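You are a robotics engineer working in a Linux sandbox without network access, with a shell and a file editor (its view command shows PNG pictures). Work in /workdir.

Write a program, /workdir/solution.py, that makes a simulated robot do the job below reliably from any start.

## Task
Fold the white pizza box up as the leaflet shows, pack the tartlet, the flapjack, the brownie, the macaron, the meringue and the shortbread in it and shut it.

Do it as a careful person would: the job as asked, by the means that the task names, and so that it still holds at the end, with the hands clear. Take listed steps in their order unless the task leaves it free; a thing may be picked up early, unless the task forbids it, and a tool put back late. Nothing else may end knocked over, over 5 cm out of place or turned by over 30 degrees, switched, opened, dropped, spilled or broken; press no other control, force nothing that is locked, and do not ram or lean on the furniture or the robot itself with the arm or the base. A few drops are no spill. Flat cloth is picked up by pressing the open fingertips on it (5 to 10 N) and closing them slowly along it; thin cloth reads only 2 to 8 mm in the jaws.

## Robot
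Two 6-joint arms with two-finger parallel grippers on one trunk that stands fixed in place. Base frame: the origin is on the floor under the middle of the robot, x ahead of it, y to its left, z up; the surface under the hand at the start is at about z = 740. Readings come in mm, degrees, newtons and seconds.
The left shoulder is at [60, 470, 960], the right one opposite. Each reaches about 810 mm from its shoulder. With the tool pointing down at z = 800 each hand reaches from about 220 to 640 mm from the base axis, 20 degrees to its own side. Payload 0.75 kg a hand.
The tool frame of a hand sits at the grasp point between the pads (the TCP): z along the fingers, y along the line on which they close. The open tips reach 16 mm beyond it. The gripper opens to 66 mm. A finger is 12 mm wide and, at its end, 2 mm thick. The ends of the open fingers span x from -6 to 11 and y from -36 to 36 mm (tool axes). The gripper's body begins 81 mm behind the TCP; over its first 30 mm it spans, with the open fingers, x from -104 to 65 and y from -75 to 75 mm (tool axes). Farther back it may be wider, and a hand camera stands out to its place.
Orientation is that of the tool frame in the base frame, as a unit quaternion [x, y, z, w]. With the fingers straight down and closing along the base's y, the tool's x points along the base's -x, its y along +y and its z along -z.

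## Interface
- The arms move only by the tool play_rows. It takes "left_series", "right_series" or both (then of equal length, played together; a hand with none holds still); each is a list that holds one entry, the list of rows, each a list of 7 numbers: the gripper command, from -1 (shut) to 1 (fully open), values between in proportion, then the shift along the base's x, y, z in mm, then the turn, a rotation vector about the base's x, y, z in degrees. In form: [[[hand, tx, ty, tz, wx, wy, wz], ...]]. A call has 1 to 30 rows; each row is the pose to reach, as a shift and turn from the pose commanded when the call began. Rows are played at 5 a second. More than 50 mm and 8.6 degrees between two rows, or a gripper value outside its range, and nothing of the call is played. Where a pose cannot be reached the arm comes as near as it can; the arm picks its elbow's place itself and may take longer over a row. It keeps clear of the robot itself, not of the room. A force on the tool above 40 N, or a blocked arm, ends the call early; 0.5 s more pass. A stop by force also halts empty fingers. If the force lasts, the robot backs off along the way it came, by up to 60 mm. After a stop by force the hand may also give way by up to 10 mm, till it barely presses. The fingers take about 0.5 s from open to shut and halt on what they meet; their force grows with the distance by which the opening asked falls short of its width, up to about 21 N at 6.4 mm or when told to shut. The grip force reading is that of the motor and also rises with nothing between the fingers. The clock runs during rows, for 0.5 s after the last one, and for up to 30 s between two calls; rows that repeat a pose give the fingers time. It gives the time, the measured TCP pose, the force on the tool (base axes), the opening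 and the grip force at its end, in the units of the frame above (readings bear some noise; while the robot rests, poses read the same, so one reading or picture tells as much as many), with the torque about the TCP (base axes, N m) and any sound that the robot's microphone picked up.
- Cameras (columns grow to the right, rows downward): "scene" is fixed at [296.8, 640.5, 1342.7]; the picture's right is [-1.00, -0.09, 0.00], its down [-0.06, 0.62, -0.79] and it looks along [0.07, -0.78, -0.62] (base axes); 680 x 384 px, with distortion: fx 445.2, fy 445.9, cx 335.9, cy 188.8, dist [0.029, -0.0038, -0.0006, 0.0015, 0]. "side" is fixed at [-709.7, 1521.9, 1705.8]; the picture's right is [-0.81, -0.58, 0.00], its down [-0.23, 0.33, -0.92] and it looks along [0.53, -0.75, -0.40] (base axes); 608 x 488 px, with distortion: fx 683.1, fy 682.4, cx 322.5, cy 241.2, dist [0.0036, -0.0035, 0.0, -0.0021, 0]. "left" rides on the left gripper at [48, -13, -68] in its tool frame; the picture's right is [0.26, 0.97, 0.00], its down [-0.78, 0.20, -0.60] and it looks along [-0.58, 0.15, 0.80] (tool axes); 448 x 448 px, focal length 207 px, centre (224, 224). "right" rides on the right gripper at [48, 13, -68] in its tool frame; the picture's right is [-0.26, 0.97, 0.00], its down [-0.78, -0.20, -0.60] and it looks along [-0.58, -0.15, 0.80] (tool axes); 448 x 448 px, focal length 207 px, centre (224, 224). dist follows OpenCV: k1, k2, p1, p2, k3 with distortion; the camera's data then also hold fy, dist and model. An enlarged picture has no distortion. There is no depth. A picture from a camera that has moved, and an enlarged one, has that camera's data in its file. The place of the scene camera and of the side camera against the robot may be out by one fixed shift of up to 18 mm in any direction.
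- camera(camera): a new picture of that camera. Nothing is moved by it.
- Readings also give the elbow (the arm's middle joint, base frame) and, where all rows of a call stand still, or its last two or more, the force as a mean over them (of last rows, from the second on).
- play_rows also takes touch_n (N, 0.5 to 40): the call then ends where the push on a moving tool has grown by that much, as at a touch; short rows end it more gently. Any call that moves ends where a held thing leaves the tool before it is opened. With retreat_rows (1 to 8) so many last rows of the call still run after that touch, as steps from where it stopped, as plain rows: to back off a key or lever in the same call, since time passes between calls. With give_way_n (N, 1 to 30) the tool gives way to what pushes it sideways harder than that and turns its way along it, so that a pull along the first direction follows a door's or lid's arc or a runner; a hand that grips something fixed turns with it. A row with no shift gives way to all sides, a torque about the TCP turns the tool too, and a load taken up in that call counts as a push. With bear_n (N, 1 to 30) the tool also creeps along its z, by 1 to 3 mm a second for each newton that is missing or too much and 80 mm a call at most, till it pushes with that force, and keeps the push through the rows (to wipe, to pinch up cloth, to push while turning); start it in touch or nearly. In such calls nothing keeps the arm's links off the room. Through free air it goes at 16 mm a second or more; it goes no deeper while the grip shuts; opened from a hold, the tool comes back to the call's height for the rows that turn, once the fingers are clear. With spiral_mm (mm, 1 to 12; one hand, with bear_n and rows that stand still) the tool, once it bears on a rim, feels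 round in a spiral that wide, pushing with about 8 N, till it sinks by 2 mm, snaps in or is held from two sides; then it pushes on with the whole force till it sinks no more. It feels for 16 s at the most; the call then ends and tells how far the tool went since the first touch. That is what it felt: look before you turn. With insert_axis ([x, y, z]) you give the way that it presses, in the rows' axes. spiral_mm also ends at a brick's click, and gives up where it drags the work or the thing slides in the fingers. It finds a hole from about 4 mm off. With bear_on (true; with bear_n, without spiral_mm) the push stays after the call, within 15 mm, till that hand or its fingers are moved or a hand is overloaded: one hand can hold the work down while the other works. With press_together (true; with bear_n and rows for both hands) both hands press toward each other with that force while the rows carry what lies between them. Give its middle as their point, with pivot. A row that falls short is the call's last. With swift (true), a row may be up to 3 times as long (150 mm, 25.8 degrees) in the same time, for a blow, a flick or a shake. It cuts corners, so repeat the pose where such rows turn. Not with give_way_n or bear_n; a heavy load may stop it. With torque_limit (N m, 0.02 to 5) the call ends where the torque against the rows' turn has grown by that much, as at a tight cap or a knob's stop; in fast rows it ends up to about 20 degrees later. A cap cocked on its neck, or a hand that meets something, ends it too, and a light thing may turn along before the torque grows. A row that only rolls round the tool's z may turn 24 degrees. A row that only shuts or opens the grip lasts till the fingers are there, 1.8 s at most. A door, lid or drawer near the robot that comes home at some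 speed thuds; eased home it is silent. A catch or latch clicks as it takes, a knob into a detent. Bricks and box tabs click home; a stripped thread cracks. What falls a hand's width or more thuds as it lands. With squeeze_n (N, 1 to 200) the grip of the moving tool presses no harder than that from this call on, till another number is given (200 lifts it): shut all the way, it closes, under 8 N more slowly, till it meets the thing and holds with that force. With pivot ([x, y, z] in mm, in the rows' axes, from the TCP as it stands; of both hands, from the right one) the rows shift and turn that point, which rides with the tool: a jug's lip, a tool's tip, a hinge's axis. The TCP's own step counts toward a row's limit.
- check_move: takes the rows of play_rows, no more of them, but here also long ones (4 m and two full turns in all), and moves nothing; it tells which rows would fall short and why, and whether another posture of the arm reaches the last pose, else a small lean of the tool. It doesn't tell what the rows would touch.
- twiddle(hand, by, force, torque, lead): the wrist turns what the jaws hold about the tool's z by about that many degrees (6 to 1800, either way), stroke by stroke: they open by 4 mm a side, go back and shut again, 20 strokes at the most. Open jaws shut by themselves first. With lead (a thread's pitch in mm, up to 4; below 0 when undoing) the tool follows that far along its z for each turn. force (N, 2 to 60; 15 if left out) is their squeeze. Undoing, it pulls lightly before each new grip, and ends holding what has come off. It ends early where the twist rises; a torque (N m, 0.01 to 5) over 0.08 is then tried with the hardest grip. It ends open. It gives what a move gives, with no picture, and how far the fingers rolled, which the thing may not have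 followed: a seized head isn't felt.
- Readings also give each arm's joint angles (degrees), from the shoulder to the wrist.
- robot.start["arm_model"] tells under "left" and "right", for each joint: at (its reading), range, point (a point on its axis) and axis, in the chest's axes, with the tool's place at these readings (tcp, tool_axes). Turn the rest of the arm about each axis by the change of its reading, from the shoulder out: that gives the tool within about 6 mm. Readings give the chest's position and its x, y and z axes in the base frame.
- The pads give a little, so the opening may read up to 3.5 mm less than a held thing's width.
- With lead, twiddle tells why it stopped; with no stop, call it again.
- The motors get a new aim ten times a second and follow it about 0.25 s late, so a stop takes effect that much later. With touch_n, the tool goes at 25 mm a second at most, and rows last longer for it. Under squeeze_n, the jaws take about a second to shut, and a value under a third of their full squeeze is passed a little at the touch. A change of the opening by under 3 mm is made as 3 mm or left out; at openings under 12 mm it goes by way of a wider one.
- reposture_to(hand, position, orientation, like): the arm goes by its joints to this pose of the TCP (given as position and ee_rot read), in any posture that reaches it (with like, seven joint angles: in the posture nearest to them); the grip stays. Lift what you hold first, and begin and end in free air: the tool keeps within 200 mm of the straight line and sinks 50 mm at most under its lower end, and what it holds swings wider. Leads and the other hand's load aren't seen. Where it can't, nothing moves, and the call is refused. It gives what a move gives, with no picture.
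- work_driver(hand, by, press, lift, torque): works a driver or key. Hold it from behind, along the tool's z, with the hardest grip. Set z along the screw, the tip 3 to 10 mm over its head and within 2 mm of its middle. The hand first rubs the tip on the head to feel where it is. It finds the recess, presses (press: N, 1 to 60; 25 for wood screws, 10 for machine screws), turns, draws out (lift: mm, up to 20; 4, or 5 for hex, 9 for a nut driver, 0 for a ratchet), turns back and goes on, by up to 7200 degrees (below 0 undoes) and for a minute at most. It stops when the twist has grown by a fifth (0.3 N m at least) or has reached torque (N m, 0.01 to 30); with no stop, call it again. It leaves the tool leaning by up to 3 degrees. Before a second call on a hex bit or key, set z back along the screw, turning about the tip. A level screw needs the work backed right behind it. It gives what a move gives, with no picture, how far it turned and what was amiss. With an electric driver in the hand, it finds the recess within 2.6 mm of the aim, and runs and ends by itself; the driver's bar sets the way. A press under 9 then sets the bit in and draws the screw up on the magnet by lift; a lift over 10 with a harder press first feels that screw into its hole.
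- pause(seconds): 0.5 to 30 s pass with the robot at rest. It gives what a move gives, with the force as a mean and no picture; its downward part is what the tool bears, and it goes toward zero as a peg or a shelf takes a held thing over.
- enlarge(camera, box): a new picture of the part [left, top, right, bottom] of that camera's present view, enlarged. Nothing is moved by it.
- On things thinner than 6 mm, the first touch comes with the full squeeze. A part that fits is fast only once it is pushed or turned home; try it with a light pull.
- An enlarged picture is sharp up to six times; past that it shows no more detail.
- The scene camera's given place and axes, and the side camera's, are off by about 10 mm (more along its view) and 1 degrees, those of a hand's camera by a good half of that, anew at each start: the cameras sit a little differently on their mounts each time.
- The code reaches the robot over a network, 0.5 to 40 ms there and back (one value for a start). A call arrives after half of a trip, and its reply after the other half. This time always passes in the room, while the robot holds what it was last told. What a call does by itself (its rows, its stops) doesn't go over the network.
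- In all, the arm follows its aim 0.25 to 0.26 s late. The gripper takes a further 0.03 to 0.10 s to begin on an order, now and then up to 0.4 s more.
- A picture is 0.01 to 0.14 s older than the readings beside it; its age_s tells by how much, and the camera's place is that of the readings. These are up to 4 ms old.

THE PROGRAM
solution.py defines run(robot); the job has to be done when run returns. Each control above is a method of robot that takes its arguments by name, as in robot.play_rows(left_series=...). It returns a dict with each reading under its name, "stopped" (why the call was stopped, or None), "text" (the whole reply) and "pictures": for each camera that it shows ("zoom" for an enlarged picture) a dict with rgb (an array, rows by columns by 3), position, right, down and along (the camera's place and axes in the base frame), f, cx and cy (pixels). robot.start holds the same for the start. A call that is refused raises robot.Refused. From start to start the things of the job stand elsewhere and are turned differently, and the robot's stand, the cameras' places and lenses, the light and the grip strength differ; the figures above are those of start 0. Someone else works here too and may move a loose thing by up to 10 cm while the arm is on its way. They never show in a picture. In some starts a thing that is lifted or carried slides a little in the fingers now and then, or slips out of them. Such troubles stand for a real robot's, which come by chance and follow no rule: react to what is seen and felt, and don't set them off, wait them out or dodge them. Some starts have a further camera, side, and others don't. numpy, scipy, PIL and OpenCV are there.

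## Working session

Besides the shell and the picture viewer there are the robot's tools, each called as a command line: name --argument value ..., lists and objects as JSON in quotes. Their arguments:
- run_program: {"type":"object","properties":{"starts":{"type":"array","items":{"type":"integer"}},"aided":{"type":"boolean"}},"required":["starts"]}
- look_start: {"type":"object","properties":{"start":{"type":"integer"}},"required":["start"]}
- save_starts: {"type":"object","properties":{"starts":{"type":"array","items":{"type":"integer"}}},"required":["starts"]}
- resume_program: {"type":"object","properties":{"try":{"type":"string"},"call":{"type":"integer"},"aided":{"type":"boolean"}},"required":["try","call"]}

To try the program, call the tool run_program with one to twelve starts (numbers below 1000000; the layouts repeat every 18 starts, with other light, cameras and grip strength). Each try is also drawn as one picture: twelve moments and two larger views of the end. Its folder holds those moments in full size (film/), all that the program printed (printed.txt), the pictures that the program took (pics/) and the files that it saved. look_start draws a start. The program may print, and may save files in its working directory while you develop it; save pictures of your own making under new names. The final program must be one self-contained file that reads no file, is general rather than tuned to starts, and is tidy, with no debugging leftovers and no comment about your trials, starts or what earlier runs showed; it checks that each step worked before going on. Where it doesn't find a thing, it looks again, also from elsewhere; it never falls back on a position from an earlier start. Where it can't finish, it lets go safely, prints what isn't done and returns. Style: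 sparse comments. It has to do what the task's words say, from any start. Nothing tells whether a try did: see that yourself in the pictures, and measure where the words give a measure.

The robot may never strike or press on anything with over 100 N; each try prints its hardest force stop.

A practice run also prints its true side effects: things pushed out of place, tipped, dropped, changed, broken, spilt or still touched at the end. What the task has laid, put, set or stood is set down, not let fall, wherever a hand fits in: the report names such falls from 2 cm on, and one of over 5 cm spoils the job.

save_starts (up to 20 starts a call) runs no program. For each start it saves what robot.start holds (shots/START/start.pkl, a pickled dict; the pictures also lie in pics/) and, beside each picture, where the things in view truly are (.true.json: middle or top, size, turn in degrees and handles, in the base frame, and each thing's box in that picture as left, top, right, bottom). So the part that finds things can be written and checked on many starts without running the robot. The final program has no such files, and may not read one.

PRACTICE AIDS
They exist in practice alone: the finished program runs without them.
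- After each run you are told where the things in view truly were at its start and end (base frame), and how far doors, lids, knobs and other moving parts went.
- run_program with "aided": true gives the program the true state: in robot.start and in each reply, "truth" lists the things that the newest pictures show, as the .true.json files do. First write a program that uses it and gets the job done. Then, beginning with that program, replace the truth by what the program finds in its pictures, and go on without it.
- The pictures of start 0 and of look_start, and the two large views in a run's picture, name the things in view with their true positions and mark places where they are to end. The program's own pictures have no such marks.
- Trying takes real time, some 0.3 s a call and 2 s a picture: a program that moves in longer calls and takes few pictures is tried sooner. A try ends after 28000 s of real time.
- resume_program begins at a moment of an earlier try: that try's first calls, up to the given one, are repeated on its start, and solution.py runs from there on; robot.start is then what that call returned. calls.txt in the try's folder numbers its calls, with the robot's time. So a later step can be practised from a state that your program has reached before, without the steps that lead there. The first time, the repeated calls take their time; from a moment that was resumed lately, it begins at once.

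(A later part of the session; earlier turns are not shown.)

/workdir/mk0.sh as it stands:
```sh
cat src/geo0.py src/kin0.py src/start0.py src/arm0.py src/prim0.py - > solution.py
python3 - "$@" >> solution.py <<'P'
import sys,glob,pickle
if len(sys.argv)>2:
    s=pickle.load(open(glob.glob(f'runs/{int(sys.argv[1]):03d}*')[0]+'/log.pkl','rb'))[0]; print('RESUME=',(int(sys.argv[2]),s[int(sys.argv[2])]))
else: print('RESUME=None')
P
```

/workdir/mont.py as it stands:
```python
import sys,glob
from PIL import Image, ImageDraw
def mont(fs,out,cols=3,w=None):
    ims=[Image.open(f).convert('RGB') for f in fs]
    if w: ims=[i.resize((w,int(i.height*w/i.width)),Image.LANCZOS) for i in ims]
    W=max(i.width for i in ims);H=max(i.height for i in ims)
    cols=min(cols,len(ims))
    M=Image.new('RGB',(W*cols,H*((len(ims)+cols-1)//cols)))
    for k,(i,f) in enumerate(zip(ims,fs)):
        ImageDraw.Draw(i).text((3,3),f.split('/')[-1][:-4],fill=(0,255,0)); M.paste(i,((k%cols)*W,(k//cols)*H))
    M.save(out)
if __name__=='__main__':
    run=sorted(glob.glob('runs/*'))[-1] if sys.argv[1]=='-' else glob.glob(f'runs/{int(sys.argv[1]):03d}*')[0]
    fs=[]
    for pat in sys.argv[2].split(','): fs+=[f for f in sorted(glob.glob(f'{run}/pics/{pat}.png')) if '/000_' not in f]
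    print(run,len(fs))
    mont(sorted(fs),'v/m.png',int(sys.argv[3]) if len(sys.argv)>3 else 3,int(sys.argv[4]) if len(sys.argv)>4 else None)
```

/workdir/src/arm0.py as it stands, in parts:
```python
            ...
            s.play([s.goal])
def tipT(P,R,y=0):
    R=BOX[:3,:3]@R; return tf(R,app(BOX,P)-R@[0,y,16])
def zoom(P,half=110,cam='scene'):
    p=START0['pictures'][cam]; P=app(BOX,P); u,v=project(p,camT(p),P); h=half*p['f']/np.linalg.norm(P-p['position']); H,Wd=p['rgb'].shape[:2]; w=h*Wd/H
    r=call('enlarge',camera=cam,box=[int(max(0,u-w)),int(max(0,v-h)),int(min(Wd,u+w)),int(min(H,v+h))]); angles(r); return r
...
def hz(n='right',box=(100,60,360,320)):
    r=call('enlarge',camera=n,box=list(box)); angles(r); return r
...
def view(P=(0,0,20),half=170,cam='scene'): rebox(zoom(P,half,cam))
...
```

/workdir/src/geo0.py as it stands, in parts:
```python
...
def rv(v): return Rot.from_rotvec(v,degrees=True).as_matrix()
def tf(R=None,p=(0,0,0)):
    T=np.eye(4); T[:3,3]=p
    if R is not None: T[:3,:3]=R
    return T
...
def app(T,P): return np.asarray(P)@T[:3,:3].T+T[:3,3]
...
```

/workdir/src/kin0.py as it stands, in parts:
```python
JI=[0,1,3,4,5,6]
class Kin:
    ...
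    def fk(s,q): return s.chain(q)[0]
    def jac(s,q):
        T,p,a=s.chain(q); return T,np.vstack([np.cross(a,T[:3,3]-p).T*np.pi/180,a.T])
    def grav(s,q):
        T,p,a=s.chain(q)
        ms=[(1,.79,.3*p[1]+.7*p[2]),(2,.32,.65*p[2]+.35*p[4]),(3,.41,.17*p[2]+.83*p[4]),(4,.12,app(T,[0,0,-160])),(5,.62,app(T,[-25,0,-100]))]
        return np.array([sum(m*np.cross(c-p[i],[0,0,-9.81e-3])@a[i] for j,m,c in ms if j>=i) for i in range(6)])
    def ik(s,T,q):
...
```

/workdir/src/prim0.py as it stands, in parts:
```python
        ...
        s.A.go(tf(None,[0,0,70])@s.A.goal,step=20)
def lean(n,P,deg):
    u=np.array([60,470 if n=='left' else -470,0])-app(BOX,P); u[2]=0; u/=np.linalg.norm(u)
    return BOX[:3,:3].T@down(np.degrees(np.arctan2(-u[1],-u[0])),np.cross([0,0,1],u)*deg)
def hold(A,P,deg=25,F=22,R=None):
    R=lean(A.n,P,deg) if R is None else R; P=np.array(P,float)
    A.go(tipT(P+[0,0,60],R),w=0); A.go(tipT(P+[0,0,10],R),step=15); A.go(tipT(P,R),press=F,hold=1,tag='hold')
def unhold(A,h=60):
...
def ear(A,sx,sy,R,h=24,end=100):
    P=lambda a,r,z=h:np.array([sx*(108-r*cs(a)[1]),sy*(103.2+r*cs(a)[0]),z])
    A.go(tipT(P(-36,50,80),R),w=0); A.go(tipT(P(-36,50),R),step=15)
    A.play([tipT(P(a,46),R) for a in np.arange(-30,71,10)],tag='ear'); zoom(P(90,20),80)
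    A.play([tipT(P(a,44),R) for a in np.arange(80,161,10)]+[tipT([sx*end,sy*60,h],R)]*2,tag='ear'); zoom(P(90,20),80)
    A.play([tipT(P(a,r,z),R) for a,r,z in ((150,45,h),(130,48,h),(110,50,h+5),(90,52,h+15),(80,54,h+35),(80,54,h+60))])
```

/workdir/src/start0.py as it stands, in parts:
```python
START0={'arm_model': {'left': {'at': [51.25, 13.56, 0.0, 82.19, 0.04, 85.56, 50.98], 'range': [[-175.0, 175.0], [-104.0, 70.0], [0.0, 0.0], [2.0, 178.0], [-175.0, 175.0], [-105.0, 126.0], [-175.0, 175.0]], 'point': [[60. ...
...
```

```bash
cd /workdir; cat > src/arm1.py <<'E'
import pickle,time,os
np.set_printoptions(suppress=True,linewidth=200,precision=1)
CAL={'right':([0.97,-0.22,0.44,-3.85,-2.78,1.53],[-7.1,5.5,-1.5,-.3,-.3,.1]),'left':([0.2,1.43,-0.27,-0.16,-2.14,2.67],[-6.1,-.6,1.2,-.2,-1,0])}
def rvec(R): return Rot.from_matrix(R).as_rotvec(degrees=True)
def down(yaw=0,tilt=(0,0,0)): return rv(tilt)@rv([0,0,yaw])@np.diag([-1.,1,-1])
def lerp(A,B,t): return tf(rv(t*rvec(B[:3,:3]@A[:3,:3].T))@A[:3,:3],A[:3,3]+t*(B[:3,3]-A[:3,3]))
def gap(A,B): return np.linalg.norm(A[:3,3]-B[:3,3]),np.linalg.norm(rvec(A[:3,:3]@B[:3,:3].T))
class W: last=None; n=0; snap={}; arms={}; robot=None; ang={}; log=[]
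BOX=tf(rv([0,0,-174.6]),[452.2,-228.2,740])
def call(name,**kw):
    W.n+=1; r=getattr(W.robot,name)(**kw)
    if 'right_position' in r: W.last=r
    return r
def snap(): W.snap[W.n]=pickle.dumps((BOX,W.ang,{n:{k:v for k,v in a.__dict__.items() if k!='K'} for n,a in W.arms.items()},{k:v for k,v in W.last.items() if k not in('pictures','truth')}))
KP=np.array([1.5,4.8,4.0,1.0,1.9,.3]); SAG=np.array([0,-.14,-.16,-.7,-.4,0]); BAND=np.array([.26,.17,.2,.22,.18,.33]); BANDG=np.array([0,.078,.11,0,0,0])
class Arm:
    def __init__(s,n,st=None):
        s.n=n; s.K=Kin(START0,n); W.arms[n]=s
        if st: s.__dict__.update(st); return
        s.off=np.array(CAL[n][0]); b=CAL[n][1]; s.B=tf(None,b[:3]+s.K.pt[1])@tf(rv(b[3:]))@tf(None,-s.K.pt[1])
        s.w=W.last[n+'_width']; s.trim=np.zeros((2,6)); s.z=np.zeros(6); s.sync()
    def sync(s):
        s.cmd=tf(None,[0,0,6])@s.read()
        call('reposture_to',hand=s.n,position=s.cmd[:3,3].tolist(),orientation=Rot.from_matrix(s.cmd[:3,:3]).as_quat().tolist(),like=W.last[s.n+'_joint angles'])
        s.qp=s.q(); s.qc=s.K.ik(s.cmd,s.qp)[0]; s.goal=s.true(); s.loaded=False; s.synced=True
    def read(s): return tf(Rot.from_quat(W.last[s.n+'_ee_rot']).as_matrix(),W.last[s.n+'_position'])
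    def q(s):
        q=np.array(W.last[s.n+'_joint angles'])[JI]; T,J=s.K.jac(q); A=s.read(); w=np.array([1,1,1,.8,.8,.8])
        e=np.r_[A[:3,3]-T[:3,3],rvec(A[:3,:3]@T[:3,:3].T)]; J=J*w[:,None]
        return q+np.linalg.solve(J.T@J+np.eye(6),J.T@(e*w))
    def true(s): return s.B@s.K.fk(s.q()+s.off)
    def width(s): return W.last[s.n+'_width']
    def force(s): return np.array(W.last[s.n+'_ft_force'])
    def solve(s,T,q):
        q,e=s.K.ik(np.linalg.inv(s.B)@T,q+s.off)
        if e>1: print('UNREACHABLE',s.n,round(e,1))
        return q-s.off
    def offset(s,q,z,tau=0):
        g=s.K.grav(q); return SAG*g+(BAND+BANDG*abs(g+tau))*z+tau/KP
    def play(s,Ts,ws=None,tag='',press=0,at=0,**kw):
        Fs=np.array(press,float); Fs=np.array([0,0,-Fs]) if Fs.ndim==0 else Fs
        Fs=np.broadcast_to(Fs,(len(Ts),3))@BOX[:3,:3].T; loaded=bool(Fs.any())
        q0=s.q(); q=s.qp if loaded and s.loaded else q0; prev=s.cmd; rows=[]; run=np.zeros(6)
        for i,T in enumerate(Ts):
            qn=s.solve(T,q); d=qn-q; q=qn; w0=s.w; run=np.where(run*d<0,0,run)+d
            if ws is not None: s.w=float(np.clip(ws[i],0,66))
            s.z=np.sign(d)+(s.z-np.sign(d))*np.exp(-abs(d)/(.25 if loaded else .06))
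            J=s.K.jac(q)[1]; tau=J[:3].T@Fs[i]*.0573+J[3:].T@np.cross(T[:3,:3]@[0,at*s.w/2,16],Fs[i])/1000
            s.qc=q+s.offset(q,s.z,tau)+s.trim[0]*(1-s.z)/2+s.trim[1]*(1+s.z)/2; C=s.K.fk(s.qc)
            n=int(max(1,*np.ceil(np.array(gap(prev,C))/[48,8.3])))
            rows+=[(lerp(prev,C,k/n),w0+(s.w-w0)*k/n) for k in range(1,n+1)]; prev=C
        s.qp=q; s.goal=Ts[-1]; s.loaded=loaded
        while rows:
            now,rows=rows[:30],rows[30:]
            call('play_rows',**{s.n+'_series':[[[w/33-1,*map(float,C[:3,3]-s.cmd[:3,3]),*map(float,rvec(C[:3,:3]@s.cmd[:3,:3].T))] for C,w in now]]},**kw); s.cmd=now[-1][0]
            if W.last['stopped']: break
        q=s.q(); s.report(tag)
        if 'measured one' in W.last['text']: s.cmd=s.read(); s.qc=s.qp=q; s.goal=s.true(); s.synced=False
        elif not loaded:
            s.trim*=np.exp(-abs(q-q0)/30)
            e=np.clip(s.qc-q-s.offset(q,s.z),-1,1)
            for k,sg in enumerate((-1,1)): s.trim[k]+=np.where((s.z*sg>.7)&((run*sg>.08)),.7*(e-s.trim[k]),0)
        snap(); return W.last
    def report(s,tag=''):
        T=s.true(); G=s.goal; tip=[0,0,16]; Rb=BOX[:3,:3].T
        extra=[l for l in W.last['text'].split('\n') if 'sound' in l or 'heard' in l or 'click' in l]
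        W.log.append((W.n,s.n,tag,T,G,s.qc,{k:v for k,v in W.last.items() if k not in('pictures','truth')}))
        if tag or extra or W.last['stopped']:
            print(f"#{W.n}",s.n[0],tag,app(np.linalg.inv(BOX),app(T,tip)).round().astype(int),'e',Rb@(app(T,tip)-app(G,tip)),'%.1f'%gap(T,G)[1],'F',(Rb@s.force()).round().astype(int),'w',s.width(),W.last[s.n+'_finger_force'],(W.last['stopped'] or '')[:70],*extra)
    def path(s,T,step=30,astep=7,hold=0):
        A=s.goal; n=int(max(1,*np.ceil(np.array(gap(A,T))/[step,astep])))
        return [lerp(A,T,min(i,n)/n) for i in range(1,n+1+hold)]
    def go(s,T,w=None,step=30,astep=7,hold=0,**kw):
        Ts=s.path(T,step,astep,hold); s.play(Ts,None if w is None else [w]*len(Ts),**kw)
    def fly(s,T,w=None):
        if not s.synced: s.sync()
        q0=s.q(); p=T[:3,3]-s.K.pt[1]; az=np.degrees(np.arctan2(p[1],p[0]))*s.K.ax[0,2]
        q1=min((s.solve(T,[az,20,80,0,80,r]) for r in (np.clip(-s.K.ax[0,2]*0+(az*s.K.ax[0,2]-np.degrees(np.arctan2(-T[1,0],-T[0,0]))+180)%360-180,-170,170)*k for k in (s.K.ax[0,2],))),key=lambda q:gap(s.B@s.K.fk(q+s.off),T)[1])
        A=s.true(); n=int(max(1,abs(q1-q0).max()/7.5,gap(A,T)[0]/35)+1); Ts=[]
        for t in np.arange(1,n+1)/n: C=s.B@s.K.fk(q0+(q1-q0)*t+s.off); C[:3,3]=A[:3,3]+t*(T[:3,3]-A[:3,3]); Ts.append(C)
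        s.play(Ts,None if w is None else [w]*n)
    def settle(s,n=2,tol=.8):
        for _ in range(n):
            if np.linalg.norm(app(s.true(),[0,0,16])-app(s.goal,[0,0,16]))<tol and gap(s.true(),s.goal)[1]<.35: break
            s.play([s.goal])
E
python3 - <<'E'
s=open('/workdir/src/arm0.py').read()
open('/workdir/src/arm1.py','a').write(s[s.index('def tipT'):])
E
cat > src/prim1.py <<'E'
def cs(a): return np.array([np.cos(np.radians(a)),np.sin(np.radians(a))])
def polar(th,r,off=1.4): return np.array([0,1.4])+r*cs(th)+off*cs(th-90)
class Flap:
    def __init__(s,A,name,H,deg,L,sgn=1,lean=0):
        s.A=A; s.name=name; s.F=tf(rv([0,0,deg]),[*H,0]); s.L=L; s.sgn=sgn; s.lean=lean; s.dz=0; s.dpsi=0
    def P(s,x,psi,w,z=2.8):
        lam=s.lean*np.clip(psi/25,0,1); R=s.F[:3,:3]@rv([0,-psi-s.dpsi,0])@rv([lam,0,0])@down(-90*s.sgn)
        return tipT(app(s.F,[x,0,z+s.dz+2.2*max(0,cs(psi)[1])+5.1*abs(cs(lam)[1])*cs(psi)[0]]),R,-s.sgn*w/2)
    def tip(s,side):
        return app(np.linalg.inv(BOX@s.F)@s.A.true(),[0,side*s.sgn*s.A.width()/2,16])
    def look(s,half=60): return zoom(app(s.F,[10,0,20]),half)
    def play(s,seq,tag=''):
        Ts=[];ws=[];Fs=[]; prev=s.state
        for now in seq:
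            now=np.array(now,float); n=int(max(1,*np.ceil(abs(now-prev)[:3]/[8,6,8])))
            for t in np.arange(1,n+1)/n:
                x,p,w,q,N,P=prev*(1-t)+t*now; Ts.append(s.P(x,p,w)); ws.append(w-q); Fs.append(s.F[:3,:3]@[-P,0,-N])
            prev=now
        s.state=prev; s.A.play(Ts,ws,press=Fs,at=-s.sgn,tag=tag)
    def hover(s,x,psi,w,high=None):
        A=s.A
        if high: A.fly(s.P(x,psi,w,high),w=w)
        A.go(s.P(x,psi,w,8),w=w,step=15); A.settle(2,1); s.state=np.array([x,psi,w,0,0,0.])
    def touch(s,x,th,psi):
        e=polar(th,s.L)-[x,2.8]; d=e@cs(psi+90); return e@cs(psi)-.115*max(d,0),d
    def roll(s,x,th0,psi0,psis):
        from scipy.optimize import brentq
        d0=s.touch(x,th0,psi0)[1]; out=[]
        for a in psis:
            th=brentq(lambda t:s.touch(x,t,a)[1]-d0,a-20,a+90); out.append((a,s.touch(x,th,a)[0],th))
        return out
    def bite(s,x=-12,high=70,N=24,P=8):
        w0=s.L-x; w=min(65.5,w0+6); v=-np.degrees(2.8/w)
        s.hover(x,v-2,w,high)
        s.A.go(s.P(x,v-2,w,2.8+w*.035),press=10,at=s.sgn,tag='outer'); h1=s.tip(1)[2]
        s.play([(x,v+2,w,0,12,0)],'inner'); h2=s.tip(-1)[2]
        s.dz=h2-2.8; s.dpsi=np.degrees((h1-s.dz)/w); print('   dz %.1f dpsi %.1f'%(s.dz,s.dpsi))
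        v=-np.degrees(2.2/w)
        s.play([(x,v,w,0,N,0),(x,v,w0,1,N,1),(x,v,w0,5,N,4),(x,v,w0,6,N,5)],'close'); print('   outer z',s.tip(1)[2]-s.dz)
        r=s.roll(x,0,v,[3,9,15,21,27,33,39,45])
        s.play([(x,a,w,q,N,p) for (a,w,t),q,p in zip(r,(8,10,11,11,10,9,8,7),np.array((1,1,1,1,.6,.3,0,0))*P)],'bite'); s.look()
        w=r[-1][1]; s.play([(x,45,w,7,8,0),(x,40,w0+3,0,6,0),(x,20,w0+6,0,6,0),(x,0,w0+6,0,5,0)],'open')
    def again(s,th,x=-6,shut=3,top=48):
        w0,d0=s.touch(x,th,0); w=min(66,w0+14); s.A.go(tf(None,[0,0,5])@s.A.goal); s.hover(x,0,w)
        r=s.roll(x,th+2,0,np.linspace(6,top,8))
        s.play([(x,0,w,0,14,0),(x,0,w0,3,16,0)]+[(x,a,w,7,18,0) for a,w,t in r],'turn')
        if s.A.width()<r[-1][1]-4 and shut: s.play([(x,top,shut,5,14,0)]*2,'shut')
        done=s.A.width()<shut+8; s.look(); w=s.state[2]
        s.play([(x,top,w,0,6,0),(x,top-5,35,0,5,0),(x,20,52,0,5,0),(x,0,60,0,5,0)],'open')
        return done
    def away(s):
        s.A.go(tf(None,[0,0,70])@s.A.goal,step=20)
E
python3 - <<'E'
s=open('/workdir/src/prim0.py').read()
s=s[s.index('def lean('):].replace("A.go(tipT(P+[0,0,60],R),w=0)","A.fly(tipT(P+[0,0,60],R),w=0)").replace("A.go(tipT(P(-36,50,80),R),w=0)","A.fly(tipT(P(-36,50,80),R),w=0)")
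open('/workdir/src/prim1.py','a').write(s)
E
sed -i 's#src/arm0.py src/prim0.py#src/arm1.py src/prim1.py#' mk0.sh
python3 - <<'E'
exec(open('src/geo0.py').read()); exec(open('src/kin0.py').read()); exec(open('src/start0.py').read())
np.set_printoptions(suppress=True,precision=2)
def down(yaw=0,tilt=(0,0,0)): return rv(tilt)@rv([0,0,yaw])@np.diag([-1.,1,-1])
for n in ('right','left'):
    K=Kin(START0,n); print(K.ax[0],K.grav(K.at))
    T=tf(down(30),[400,-100 if n=='right' else 100,800]); q=K.ik(T,K.at)[0]; print(q); J=K.jac(q)[1]; print(J[:3].T@[0,0,-20]*.0573)
E
```

```text
[0. 0. 1.] [ 0.    5.99  3.59  0.12  0.08 -0.  ]
[47.42 40.93 78.61  0.01 60.51 17.37]
[ 0.   10.05  5.22 -0.   -0.    0.  ]
[ 0.  0. -1.] [ 0.    6.12  3.57  0.12  0.08 -0.  ]
[47.41 40.93 78.61  0.05 60.47 77.35]
[ 0.   10.05  5.22 -0.   -0.   -0.  ]
```

```bash
cd /workdir; python3 - <<'E'
s=open('src/arm1.py').read()
a=s.index("        q0=s.q(); p=T[:3,3]-s.K.pt[1]"); b=s.index("        A=s.true(); n=int(max(1,abs(q1")
s=s[:a]+"""        q0=s.q(); p=T[:3,3]-s.K.pt[1]; az=np.degrees(np.arctan2(p[1],p[0])); sg=s.K.ax[0,2]
        yaw=np.degrees(np.arctan2(-T[1,0]-T[0,1],T[1,1]-T[0,0])); q1=s.solve(T,[sg*az,20,80,0,80,np.clip(sg*((az-yaw+180)%360-180),-170,170)])
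"""+s[b:]
s=s.replace("abs(g+tau)","abs(g-tau)")
open('src/arm1.py','w').write(s)
E
sh mk0.sh <<'E'
def main(R,L):
    L.fly(tf(down(-60),[100,170,1050])); view()
    for f in (Flap(R,'left side',(-101.5,0),180,48.1,-1),Flap(R,'right side',(101.5,0),0,48.1,1)):
        f.bite(); view()
        if W.ang[f.name]<15: return
        for th in (23,35,38):
            if f.again(th): break
        f.away(); view()
    Rr=BOX[:3,:3].T@down(0)
    R.fly(tipT([0,100,120],Rr),w=0)
    hold(L,[0,-150,2.8]); view()
    ear(R,1,1,Rr); view()
E
```

```text
(no output)
```

run_program --starts '[0]' --aided true

```text
start 0: the program ran to its end; ended at 21 s after 15 calls; force stops 0; side effects: tb box is still touched; picture: runs/027_start0/film.png
truly, at the start (base frame, mm): white pizza box middle [452.0, -228.0, 741.0], turned -175.0 degrees; tartlet middle [434.0, 248.0, 753.0], turned -114.0 degrees; white pizza box inside top [452.0, -230.0, 743.0], turned -175.0 degrees; flapjack middle [395.0, 176.0, 753.0], turned -30.0 degrees; brownie middle [510.0, 208.0, 754.0], turned -123.0 degrees; macaron middle [471.0, 135.0, 754.0], turned -111.0 degrees; meringue middle [586.0, 167.0, 754.0], turned -25.0 degrees; shortbread middle [547.0, 95.0, 752.0], turned -32.0 degrees; white pizza box right front ear middle [315.0, -108.0, 741.0], turned to -0.0 degrees (shut 90.0, open 0.0); white pizza box right side middle [327.0, -240.0, 741.0], turned to 0.0 degrees (shut 90.0, open 0.0); white pizza box front wall middle [440.0, -98.0, 741.0], turned to -0.0 degrees (shut 90.0, open 0.0); small baking tray middle [490.0, 171.0, 744.0], turned -118.0 degrees; white pizza box wall top middle [437.0, -70.0, 741.0], turned to 0.0 degrees (shut 90.0, open 0.0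); white pizza box inner wall middle [435.0, -44.0, 741.0], turned to 0.0 degrees (shut 90.0, open 0.0); white pizza box right back ear middle [339.0, -369.0, 741.0], turned to 0.0 degrees (shut 90.0, open 0.0); white pizza box left front ear middle [564.0, -84.0, 741.0], turned to -0.0 degrees (shut 90.0, open 0.0)
truly, at the end (base frame, mm): white pizza box middle [443.0, -230.0, 741.0], turned -174.0 degrees; tartlet middle [434.0, 248.0, 753.0], turned -114.0 degrees; white pizza box inside top [444.0, -232.0, 743.0], turned -174.0 degrees; flapjack middle [395.0, 176.0, 753.0], turned -30.0 degrees; brownie middle [510.0, 208.0, 754.0], turned -123.0 degrees; macaron middle [471.0, 135.0, 754.0], turned -111.0 degrees; meringue middle [586.0, 167.0, 754.0], turned -25.0 degrees; shortbread middle [547.0, 95.0, 752.0], turned -32.0 degrees; white pizza box left side middle [568.0, -217.0, 742.0], turned to 0.1 degrees (shut 90.0, open 0.0); white pizza box left back ear middle [582.0, -347.0, 742.0], turned to 0.4 degrees (shut 90.0, open 0.0); white pizza box left front ear middle [555.0, -86.0, 742.0], turned to 0.2 degrees (shut 90.0, open 0.0); white pizza box back wall middle [457.0, -360.0, 741.0], turned to 0.0 degrees (shut 90.0, open 0.0); box leaflet middle [740.0, -283.0, 873.0], turned -98.0 degrees; white pizza box front wall middle [430.0, -100.0, 742.0], turned to 0.2 degrees (shut 90.0, open 0.0); white pizza box wall top middle [427.0, -73.0, 742.0], turned to -0.1 degrees (shut 90.0, open 0.0); white pizza box inner wall middle [425.0, -46.0, 742.0], turned to -0.0 degrees (shut 90.0, open 0.0)
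truly, parts that move: white pizza box right front ear turns from 90 (shut) to 0 (open) degrees: -0 at the start, -0 to -0 on the way, -0 at the end; white pizza box right side turns from 90 (shut) to 0 (open) degrees: 0 at the start, 0 to 0 on the way, 0 at the end; white pizza box front wall turns from 90 (shut) to 0 (open) degrees: -0 at the start, -0 to 0.4 on the way, 0.2 at the end; white pizza box wall top turns from 90 (shut) to 0 (open) degrees: 0 at the start, -0.1 to 0 on the way, -0.1 at the end; white pizza box inner wall turns from 90 (shut) to 0 (open) degrees: 0 at the start, 0 to 0 on the way, -0 at the end; white pizza box right back ear turns from 90 (shut) to 0 (open) degrees: 0 at the start, 0 to 0 on the way, 0 at the end; white pizza box left front ear turns from 90 (shut) to 0 (open) degrees: -0 at the start, -0 to 0.2 on the way, 0.2 at the end; white pizza box back wall turns from 90 (shut) to 0 (open) degrees: -0 at the start, -0 to 0.2 on the way, 0 at the end
    {}
    box [ 452.  -228.1] -174.6 4
#9 r outer [-121    1    3] e [1.5 0.6 0.9] 0.3 F [-2 -1 11] w 65.3 0.0 
#10 r inner [-121    1    3] e [1.  0.8 0.4] 0.7 F [-2  0 10] w 65.9 0.0 
   dz 0.7 dpsi 0.1
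#11 r close [-121    1    3] e [-1.2  0.7  0.3] 0.6 F [-9  0 16] w 60.8 14.9 
   outer z 1.3936940775360869
#12 r bite [-107    1   20] e [ 2.3  0.8 -4.3] 1.2 F [ 0  0 17] w 45.1 0.1 
    {}
#14 r open [-121    0    4] e [1.9 0.2 0.1] 0.3 F [6 2 8] w 65.9 0.0 
    {}
    box [ 443.3 -230.1] -174.3 4
```

```bash
cd /workdir; sh mk0.sh 27 11 <<'E'
def main(R,L):
    s=Flap(R,'left side',(-101.5,0),180,48.1,-1); s.dz=.7; s.dpsi=.1; x=-12; w0=60.1; v=-1.9; N=24; P=8
    s.state=np.array([x,v,w0,6,N,5.]); hz()
    r=s.roll(x,0,v,[0,2,4,7,10,14,18,24])
    for (a,w,t),q in zip(r,(7,8,8,9,10,10,11,11)):
        s.play([(x,a,w,q,N,P)],'bite'); print('   ',a,s.tip(-1),s.tip(1),W.last['right_torque']); hz()
E
```

```text
(no output)
```

resume_program --try "027_start0" --call 11 --aided true

```text
start 0: the program ran to its end; ended at 22 s after 17 calls; force stops 0; side effects: tb box is still touched; picture: runs/028_start0/film.png
truly, at the start (base frame, mm): white pizza box middle [452.0, -228.0, 741.0], turned -175.0 degrees; tartlet middle [434.0, 248.0, 753.0], turned -114.0 degrees; white pizza box inside top [452.0, -230.0, 743.0], turned -175.0 degrees; flapjack middle [395.0, 176.0, 753.0], turned -30.0 degrees; brownie middle [510.0, 208.0, 754.0], turned -123.0 degrees; macaron middle [471.0, 135.0, 754.0], turned -111.0 degrees; meringue middle [586.0, 167.0, 754.0], turned -25.0 degrees; shortbread middle [547.0, 95.0, 752.0], turned -32.0 degrees; white pizza box right front ear middle [315.0, -108.0, 741.0], turned to -0.0 degrees (shut 90.0, open 0.0); white pizza box right side middle [327.0, -240.0, 741.0], turned to 0.0 degrees (shut 90.0, open 0.0); white pizza box front wall middle [440.0, -98.0, 741.0], turned to -0.0 degrees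 (shut 90.0, open 0.0); small baking tray middle [490.0, 171.0, 744.0], turned -118.0 degrees; white pizza box wall top middle [437.0, -70.0, 741.0], turned to 0.0 degrees (shut 90.0, open 0.0); white pizza box inner wall middle [435.0, -44.0, 741.0], turned to 0.0 degrees (shut 90.0, open 0.0); white pizza box right back ear middle [339.0, -369.0, 741.0], turned to 0.0 degrees (shut 90.0, open 0.0); white pizza box left front ear middle [564.0, -84.0, 741.0], turned to -0.0 degrees (shut 90.0, open 0.0)
truly, at the end (base frame, mm): white pizza box middle [448.0, -228.0, 741.0], turned -175.0 degrees; tartlet middle [434.0, 248.0, 753.0], turned -114.0 degrees; white pizza box inside top [448.0, -230.0, 743.0], turned -175.0 degrees; flapjack middle [395.0, 176.0, 753.0], turned -30.0 degrees; brownie middle [510.0, 208.0, 754.0], turned -123.0 degrees; macaron middle [471.0, 135.0, 754.0], turned -111.0 degrees; meringue middle [586.0, 167.0, 754.0], turned -25.0 degrees; shortbread middle [547.0, 95.0, 752.0], turned -32.0 degrees; white pizza box left side middle [573.0, -217.0, 742.0], turned to 0.6 degrees (shut 90.0, open 0.0); white pizza box left back ear middle [585.0, -346.0, 742.0], turned to 0.5 degrees (shut 90.0, open 0.0); white pizza box left front ear middle [561.0, -85.0, 742.0], turned to 0.3 degrees (shut 90.0, open 0.0); white pizza box back wall middle [460.0, -359.0, 741.0], turned to 0.1 degrees (shut 90.0, open 0.0); white pizza box front wall middle [436.0, -98.0, 742.0], turned to 0.5 degrees (shut 90.0, open 0.0); box leaflet middle [740.0, -283.0, 873.0], turned -98.0 degrees; white pizza box wall top middle [433.0, -71.0, 742.0], turned to 0.0 degrees (shut 90.0, open 0.0); white pizza box inner wall middle [431.0, -44.0, 742.0], turned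 to 0.0 degrees (shut 90.0, open 0.0)
truly, parts that move: white pizza box right front ear turns from 90 (shut) to 0 (open) degrees: -0 at the start, -0 to -0 on the way, -0 at the end; white pizza box right side turns from 90 (shut) to 0 (open) degrees: 0 at the start, 0 to 0 on the way, 0 at the end; white pizza box front wall turns from 90 (shut) to 0 (open) degrees: -0 at the start, -0 to 0.5 on the way, 0.5 at the end; white pizza box wall top turns from 90 (shut) to 0 (open) degrees: 0 at the start, 0 to 0 on the way, 0 at the end; white pizza box inner wall turns from 90 (shut) to 0 (open) degrees: 0 at the start, 0 to 0 on the way, 0 at the end; white pizza box right back ear turns from 90 (shut) to 0 (open) degrees: 0 at the start, 0 to 0 on the way, 0 at the end; white pizza box left front ear turns from 90 (shut) to 0 (open) degrees: -0 at the start, -0 to 0.3 on the way, 0.3 at the end; white pizza box back wall turns from 90 (shut) to 0 (open) degrees: -0 at the start, -0 to 0.1 on the way, 0.1 at the end
    {}
#13 r bite [-120    1    4] e [-0.4  1.2  0.2] 0.5 F [-11  -1  17] w 60.8 14.2 
    0 [-12.   -1.3   3.8] [48.8 -1.2  3.6] [-0.03, 0.52, 0.12]
    {'left side': 1.6}
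#15 r bite [-120    1    5] e [-0.2  1.5  0.2] 0.3 F [-12  -2  17] w 60.8 14.3 
    2 [-12.1  -1.5   3.9] [48.6 -1.4  5.8] [-0.13, 0.5, -0.01]
    {'left side': 4.4}
#17 r bite [-119    1    6] e [0.6 1.4 0. ] 0.4 F [-11  -2  17] w 60.5 13.6 
    4 [-12.8  -1.5   3.7] [47.5 -1.3  7.9] [-0.08, 0.51, -0.06]
    {'left side': 7.1}
#19 r bite [-115    2    6] e [ 4.3  1.7 -1.1] 1.0 F [-8  0 20] w 49.3 0.1 
    7 [-11.1  -1.8   3.7] [37.9 -1.7  9.1] [-0.12, 0.4, 0.0]
    {'left side': 0.6, 'left back ear': 0.5, 'front wall': 0.5}
#21 r bite [-114    2    8] e [ 4.4  1.6 -1.5] 1.3 F [-7  1 19] w 48.6 0.0 
    10 [-11.   -1.7   3.8] [37.  -1.6 11.3] [-0.1, 0.35, 0.04]
    {}
#23 r bite [-114    2    9] e [ 4.5  1.8 -2. ] 1.4 F [-9 -1 18] w 48.6 0.1 
    14 [-11.4  -1.8   3.9] [36.  -1.8 14.6] [-0.06, 0.28, 0.05]
    {}
#25 r bite [-113    2   11] e [ 4.3  2.1 -2.1] 1.1 F [-10  -1  16] w 48.0 0.2 
    18 [-11.3  -2.    4.2] [34.6 -2.1 18.3] [-0.06, 0.21, -0.06]
    {}
#27 r bite [-112    2   14] e [ 4.2  2.  -2.7] 1.3 F [-9 -1 16] w 47.4 0.0 
    24 [-11.5  -1.9   4.3] [32.2 -2.1 22.8] [-0.07, 0.16, 0.01]
    {}
```

```bash
cd /workdir; ls runs/028_start0/pics | head -20; python3 mont.py 28 '*zoom*' 3 440
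```

```text
015_zoom.json
015_zoom.png
018_zoom.json
018_zoom.png
020_zoom.json
020_zoom.png
022_zoom.json
022_zoom.png
024_zoom.json
024_zoom.png
026_zoom.json
026_zoom.png
028_zoom.json
028_zoom.png
031_zoom.json
031_zoom.png
033_zoom.json
033_zoom.png
runs/028_start0 9
```

View /workdir/v/m.png

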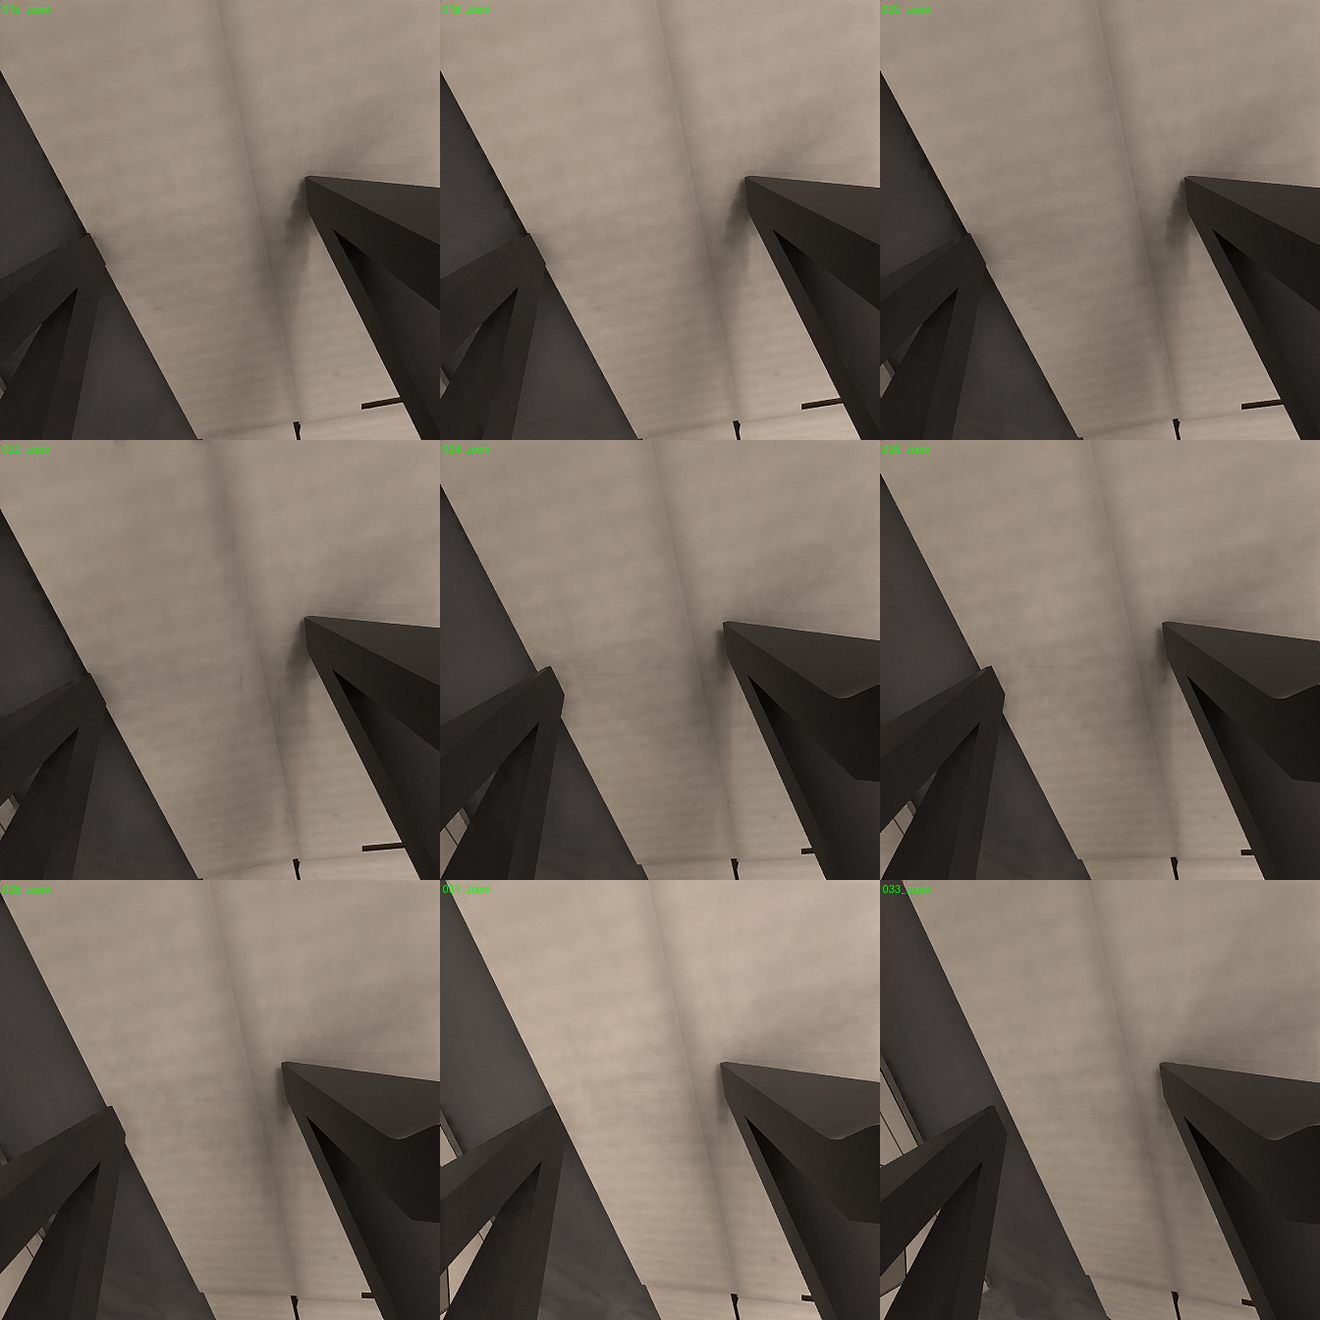

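```bash
cd /workdir; python3 - <<'E'
s=open('src/prim1.py').read()
a=s.index("        v=-np.degrees(2.2/w)"); b=s.index("        w=r[-1][1]; s.play([(x,45")
s=s[:a]+'''        v=-np.degrees(2.8/w0); a=v; n=N
        for i in range(5):
            s.play([(x,a,w0+2.5,0,n,0)]); o,k=s.tip(1)[2]-h1,s.tip(-1)[2]-h2; f=s.A.force()[2]; print('   seat %.1f %.1f a %.1f'%(o,k,a),BOX[:3,:3].T@s.A.force(),W.last['right_torque'])
            if o<.3 and k<.3 and abs(f-N)<3.5: break
            a-=np.degrees((o-k)/w0)+.15*np.sign(o-k)*(max(o,k)>.3); n=np.clip(n+.8*(N-f),N-8,N+10)
        s.play([(x,a,w0,4,n,0)]*2,'close'); print('   outer z',s.tip(1)[2]-h1,s.tip(-1)[2]-h2)
        r=s.roll(x,0,v,[0,4,9,15,21,27,33,39,45])
        s.play([(x,a,w,q,n,p) for (a,w,t),q,p in zip(r,(5,7,9,11,11,10,9,8,7),np.array((.2,.5,.8,1,1,.6,.3,0,0))*P)],'bite'); s.look()
'''+s[b:]
s=s.replace("N=24,P=8","N=24,P=5")
open('src/prim1.py','w').write(s)
E
sh mk0.sh <<'E'
def main(R,L):
    L.fly(tf(down(-60),[100,170,1050])); view()
    for f in (Flap(R,'left side',(-101.5,0),180,48.1,-1),Flap(R,'right side',(101.5,0),0,48.1,1)):
        f.bite(); view()
        if W.ang[f.name]<15: return
        for th in (23,35,38):
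            if f.again(th): break
        f.away(); view()
    Rr=BOX[:3,:3].T@down(0)
    R.fly(tipT([0,100,120],Rr),w=0)
    hold(L,[0,-150,2.8]); view()
    ear(R,1,1,Rr); view()
E
```

```text
(no output)
```

run_program --starts '[0]' --aided true

```text
start 0: the program ran to its end; ended at 22 s after 16 calls; force stops 0; side effects: tb box is still touched; picture: runs/029_start0/film.png
truly, at the start (base frame, mm): white pizza box middle [452.0, -228.0, 741.0], turned -175.0 degrees; tartlet middle [434.0, 248.0, 753.0], turned -114.0 degrees; white pizza box inside top [452.0, -230.0, 743.0], turned -175.0 degrees; flapjack middle [395.0, 176.0, 753.0], turned -30.0 degrees; brownie middle [510.0, 208.0, 754.0], turned -123.0 degrees; macaron middle [471.0, 135.0, 754.0], turned -111.0 degrees; meringue middle [586.0, 167.0, 754.0], turned -25.0 degrees; shortbread middle [547.0, 95.0, 752.0], turned -32.0 degrees; white pizza box right front ear middle [315.0, -108.0, 741.0], turned to -0.0 degrees (shut 90.0, open 0.0); white pizza box right side middle [327.0, -240.0, 741.0], turned to 0.0 degrees (shut 90.0, open 0.0); white pizza box front wall middle [440.0, -98.0, 741.0], turned to -0.0 degrees (shut 90.0, open 0.0); small baking tray middle [490.0, 171.0, 744.0], turned -118.0 degrees; white pizza box wall top middle [437.0, -70.0, 741.0], turned to 0.0 degrees (shut 90.0, open 0.0); white pizza box inner wall middle [435.0, -44.0, 741.0], turned to 0.0 degrees (shut 90.0, open 0.0); white pizza box right back ear middle [339.0, -369.0, 741.0], turned to 0.0 degrees (shut 90.0, open 0.0); white pizza box left front ear middle [564.0, -84.0, 741.0], turned to -0.0 degrees (shut 90.0, open 0.0)
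truly, at the end (base frame, mm): white pizza box middle [443.0, -231.0, 741.0], turned -174.0 degrees; tartlet middle [434.0, 248.0, 753.0], turned -114.0 degrees; white pizza box inside top [443.0, -233.0, 743.0], turned -174.0 degrees; flapjack middle [395.0, 176.0, 753.0], turned -30.0 degrees; brownie middle [510.0, 208.0, 754.0], turned -123.0 degrees; macaron middle [471.0, 135.0, 754.0], turned -111.0 degrees; meringue middle [586.0, 167.0, 754.0], turned -25.0 degrees; shortbread middle [547.0, 95.0, 752.0], turned -32.0 degrees; white pizza box left side middle [568.0, -217.0, 742.0], turned to 0.4 degrees (shut 90.0, open 0.0); white pizza box left back ear middle [582.0, -346.0, 742.0], turned to 0.3 degrees (shut 90.0, open 0.0); white pizza box left front ear middle [553.0, -85.0, 742.0], turned to 0.1 degrees (shut 90.0, open 0.0); white pizza box back wall middle [458.0, -361.0, 741.0], turned to 0.0 degrees (shut 90.0, open 0.0); box leaflet middle [740.0, -283.0, 873.0], turned -98.0 degrees; white pizza box front wall middle [429.0, -101.0, 742.0], turned to 0.2 degrees (shut 90.0, open 0.0); white pizza box wall top middle [426.0, -74.0, 742.0], turned to -0.0 degrees (shut 90.0, open 0.0); white pizza box inner wall middle [423.0, -47.0, 742.0], turned to -0.0 degrees (shut 90.0, open 0.0)
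truly, parts that move: white pizza box right front ear turns from 90 (shut) to 0 (open) degrees: -0 at the start, -0 to -0 on the way, -0 at the end; white pizza box right side turns from 90 (shut) to 0 (open) degrees: 0 at the start, 0 to 0 on the way, 0 at the end; white pizza box front wall turns from 90 (shut) to 0 (open) degrees: -0 at the start, -0 to 0.3 on the way, 0.2 at the end; white pizza box wall top turns from 90 (shut) to 0 (open) degrees: 0 at the start, 0 to 0 on the way, -0 at the end; white pizza box inner wall turns from 90 (shut) to 0 (open) degrees: 0 at the start, 0 to 0 on the way, -0 at the end; white pizza box right back ear turns from 90 (shut) to 0 (open) degrees: 0 at the start, 0 to 0 on the way, 0 at the end; white pizza box left front ear turns from 90 (shut) to 0 (open) degrees: -0 at the start, -0 to 0.1 on the way, 0.1 at the end; white pizza box back wall turns from 90 (shut) to 0 (open) degrees: -0 at the start, -0 to 0.1 on the way, 0 at the end
    {}
    box [ 452.  -228.1] -174.6 4
#9 r outer [-122    1    4] e [0.4 0.7 1.1] 0.2 F [3 0 9] w 65.9 0.0 
#10 r inner [-122    1    3] e [-0.1  1.2  0.6] 0.4 F [-2 -1 11] w 65.9 0.2 
   dz 0.8 dpsi 0.3
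   seat -0.3 -0.2 a -2.7 [ 6.   2.2 22.5] [-0.04, 0.05, -0.11]
#12 r close [-121    1    2] e [-1.3  0.8 -0.1] 0.6 F [-4 -1 19] w 61.8 12.5 
   outer z -0.1437986624993961 -0.1631498279243253
#13 r bite [-108    1   20] e [ 1.1  1.1 -4.2] 1.2 F [-7 -3 11] w 44.2 0.2 
    {}
#15 r open [-121    0    4] e [ 1.9 -0.1 -0.1] 0.4 F [6 3 7] w 65.9 0.0 
    {}
    box [ 443.  -231.1] -173.6 4
```

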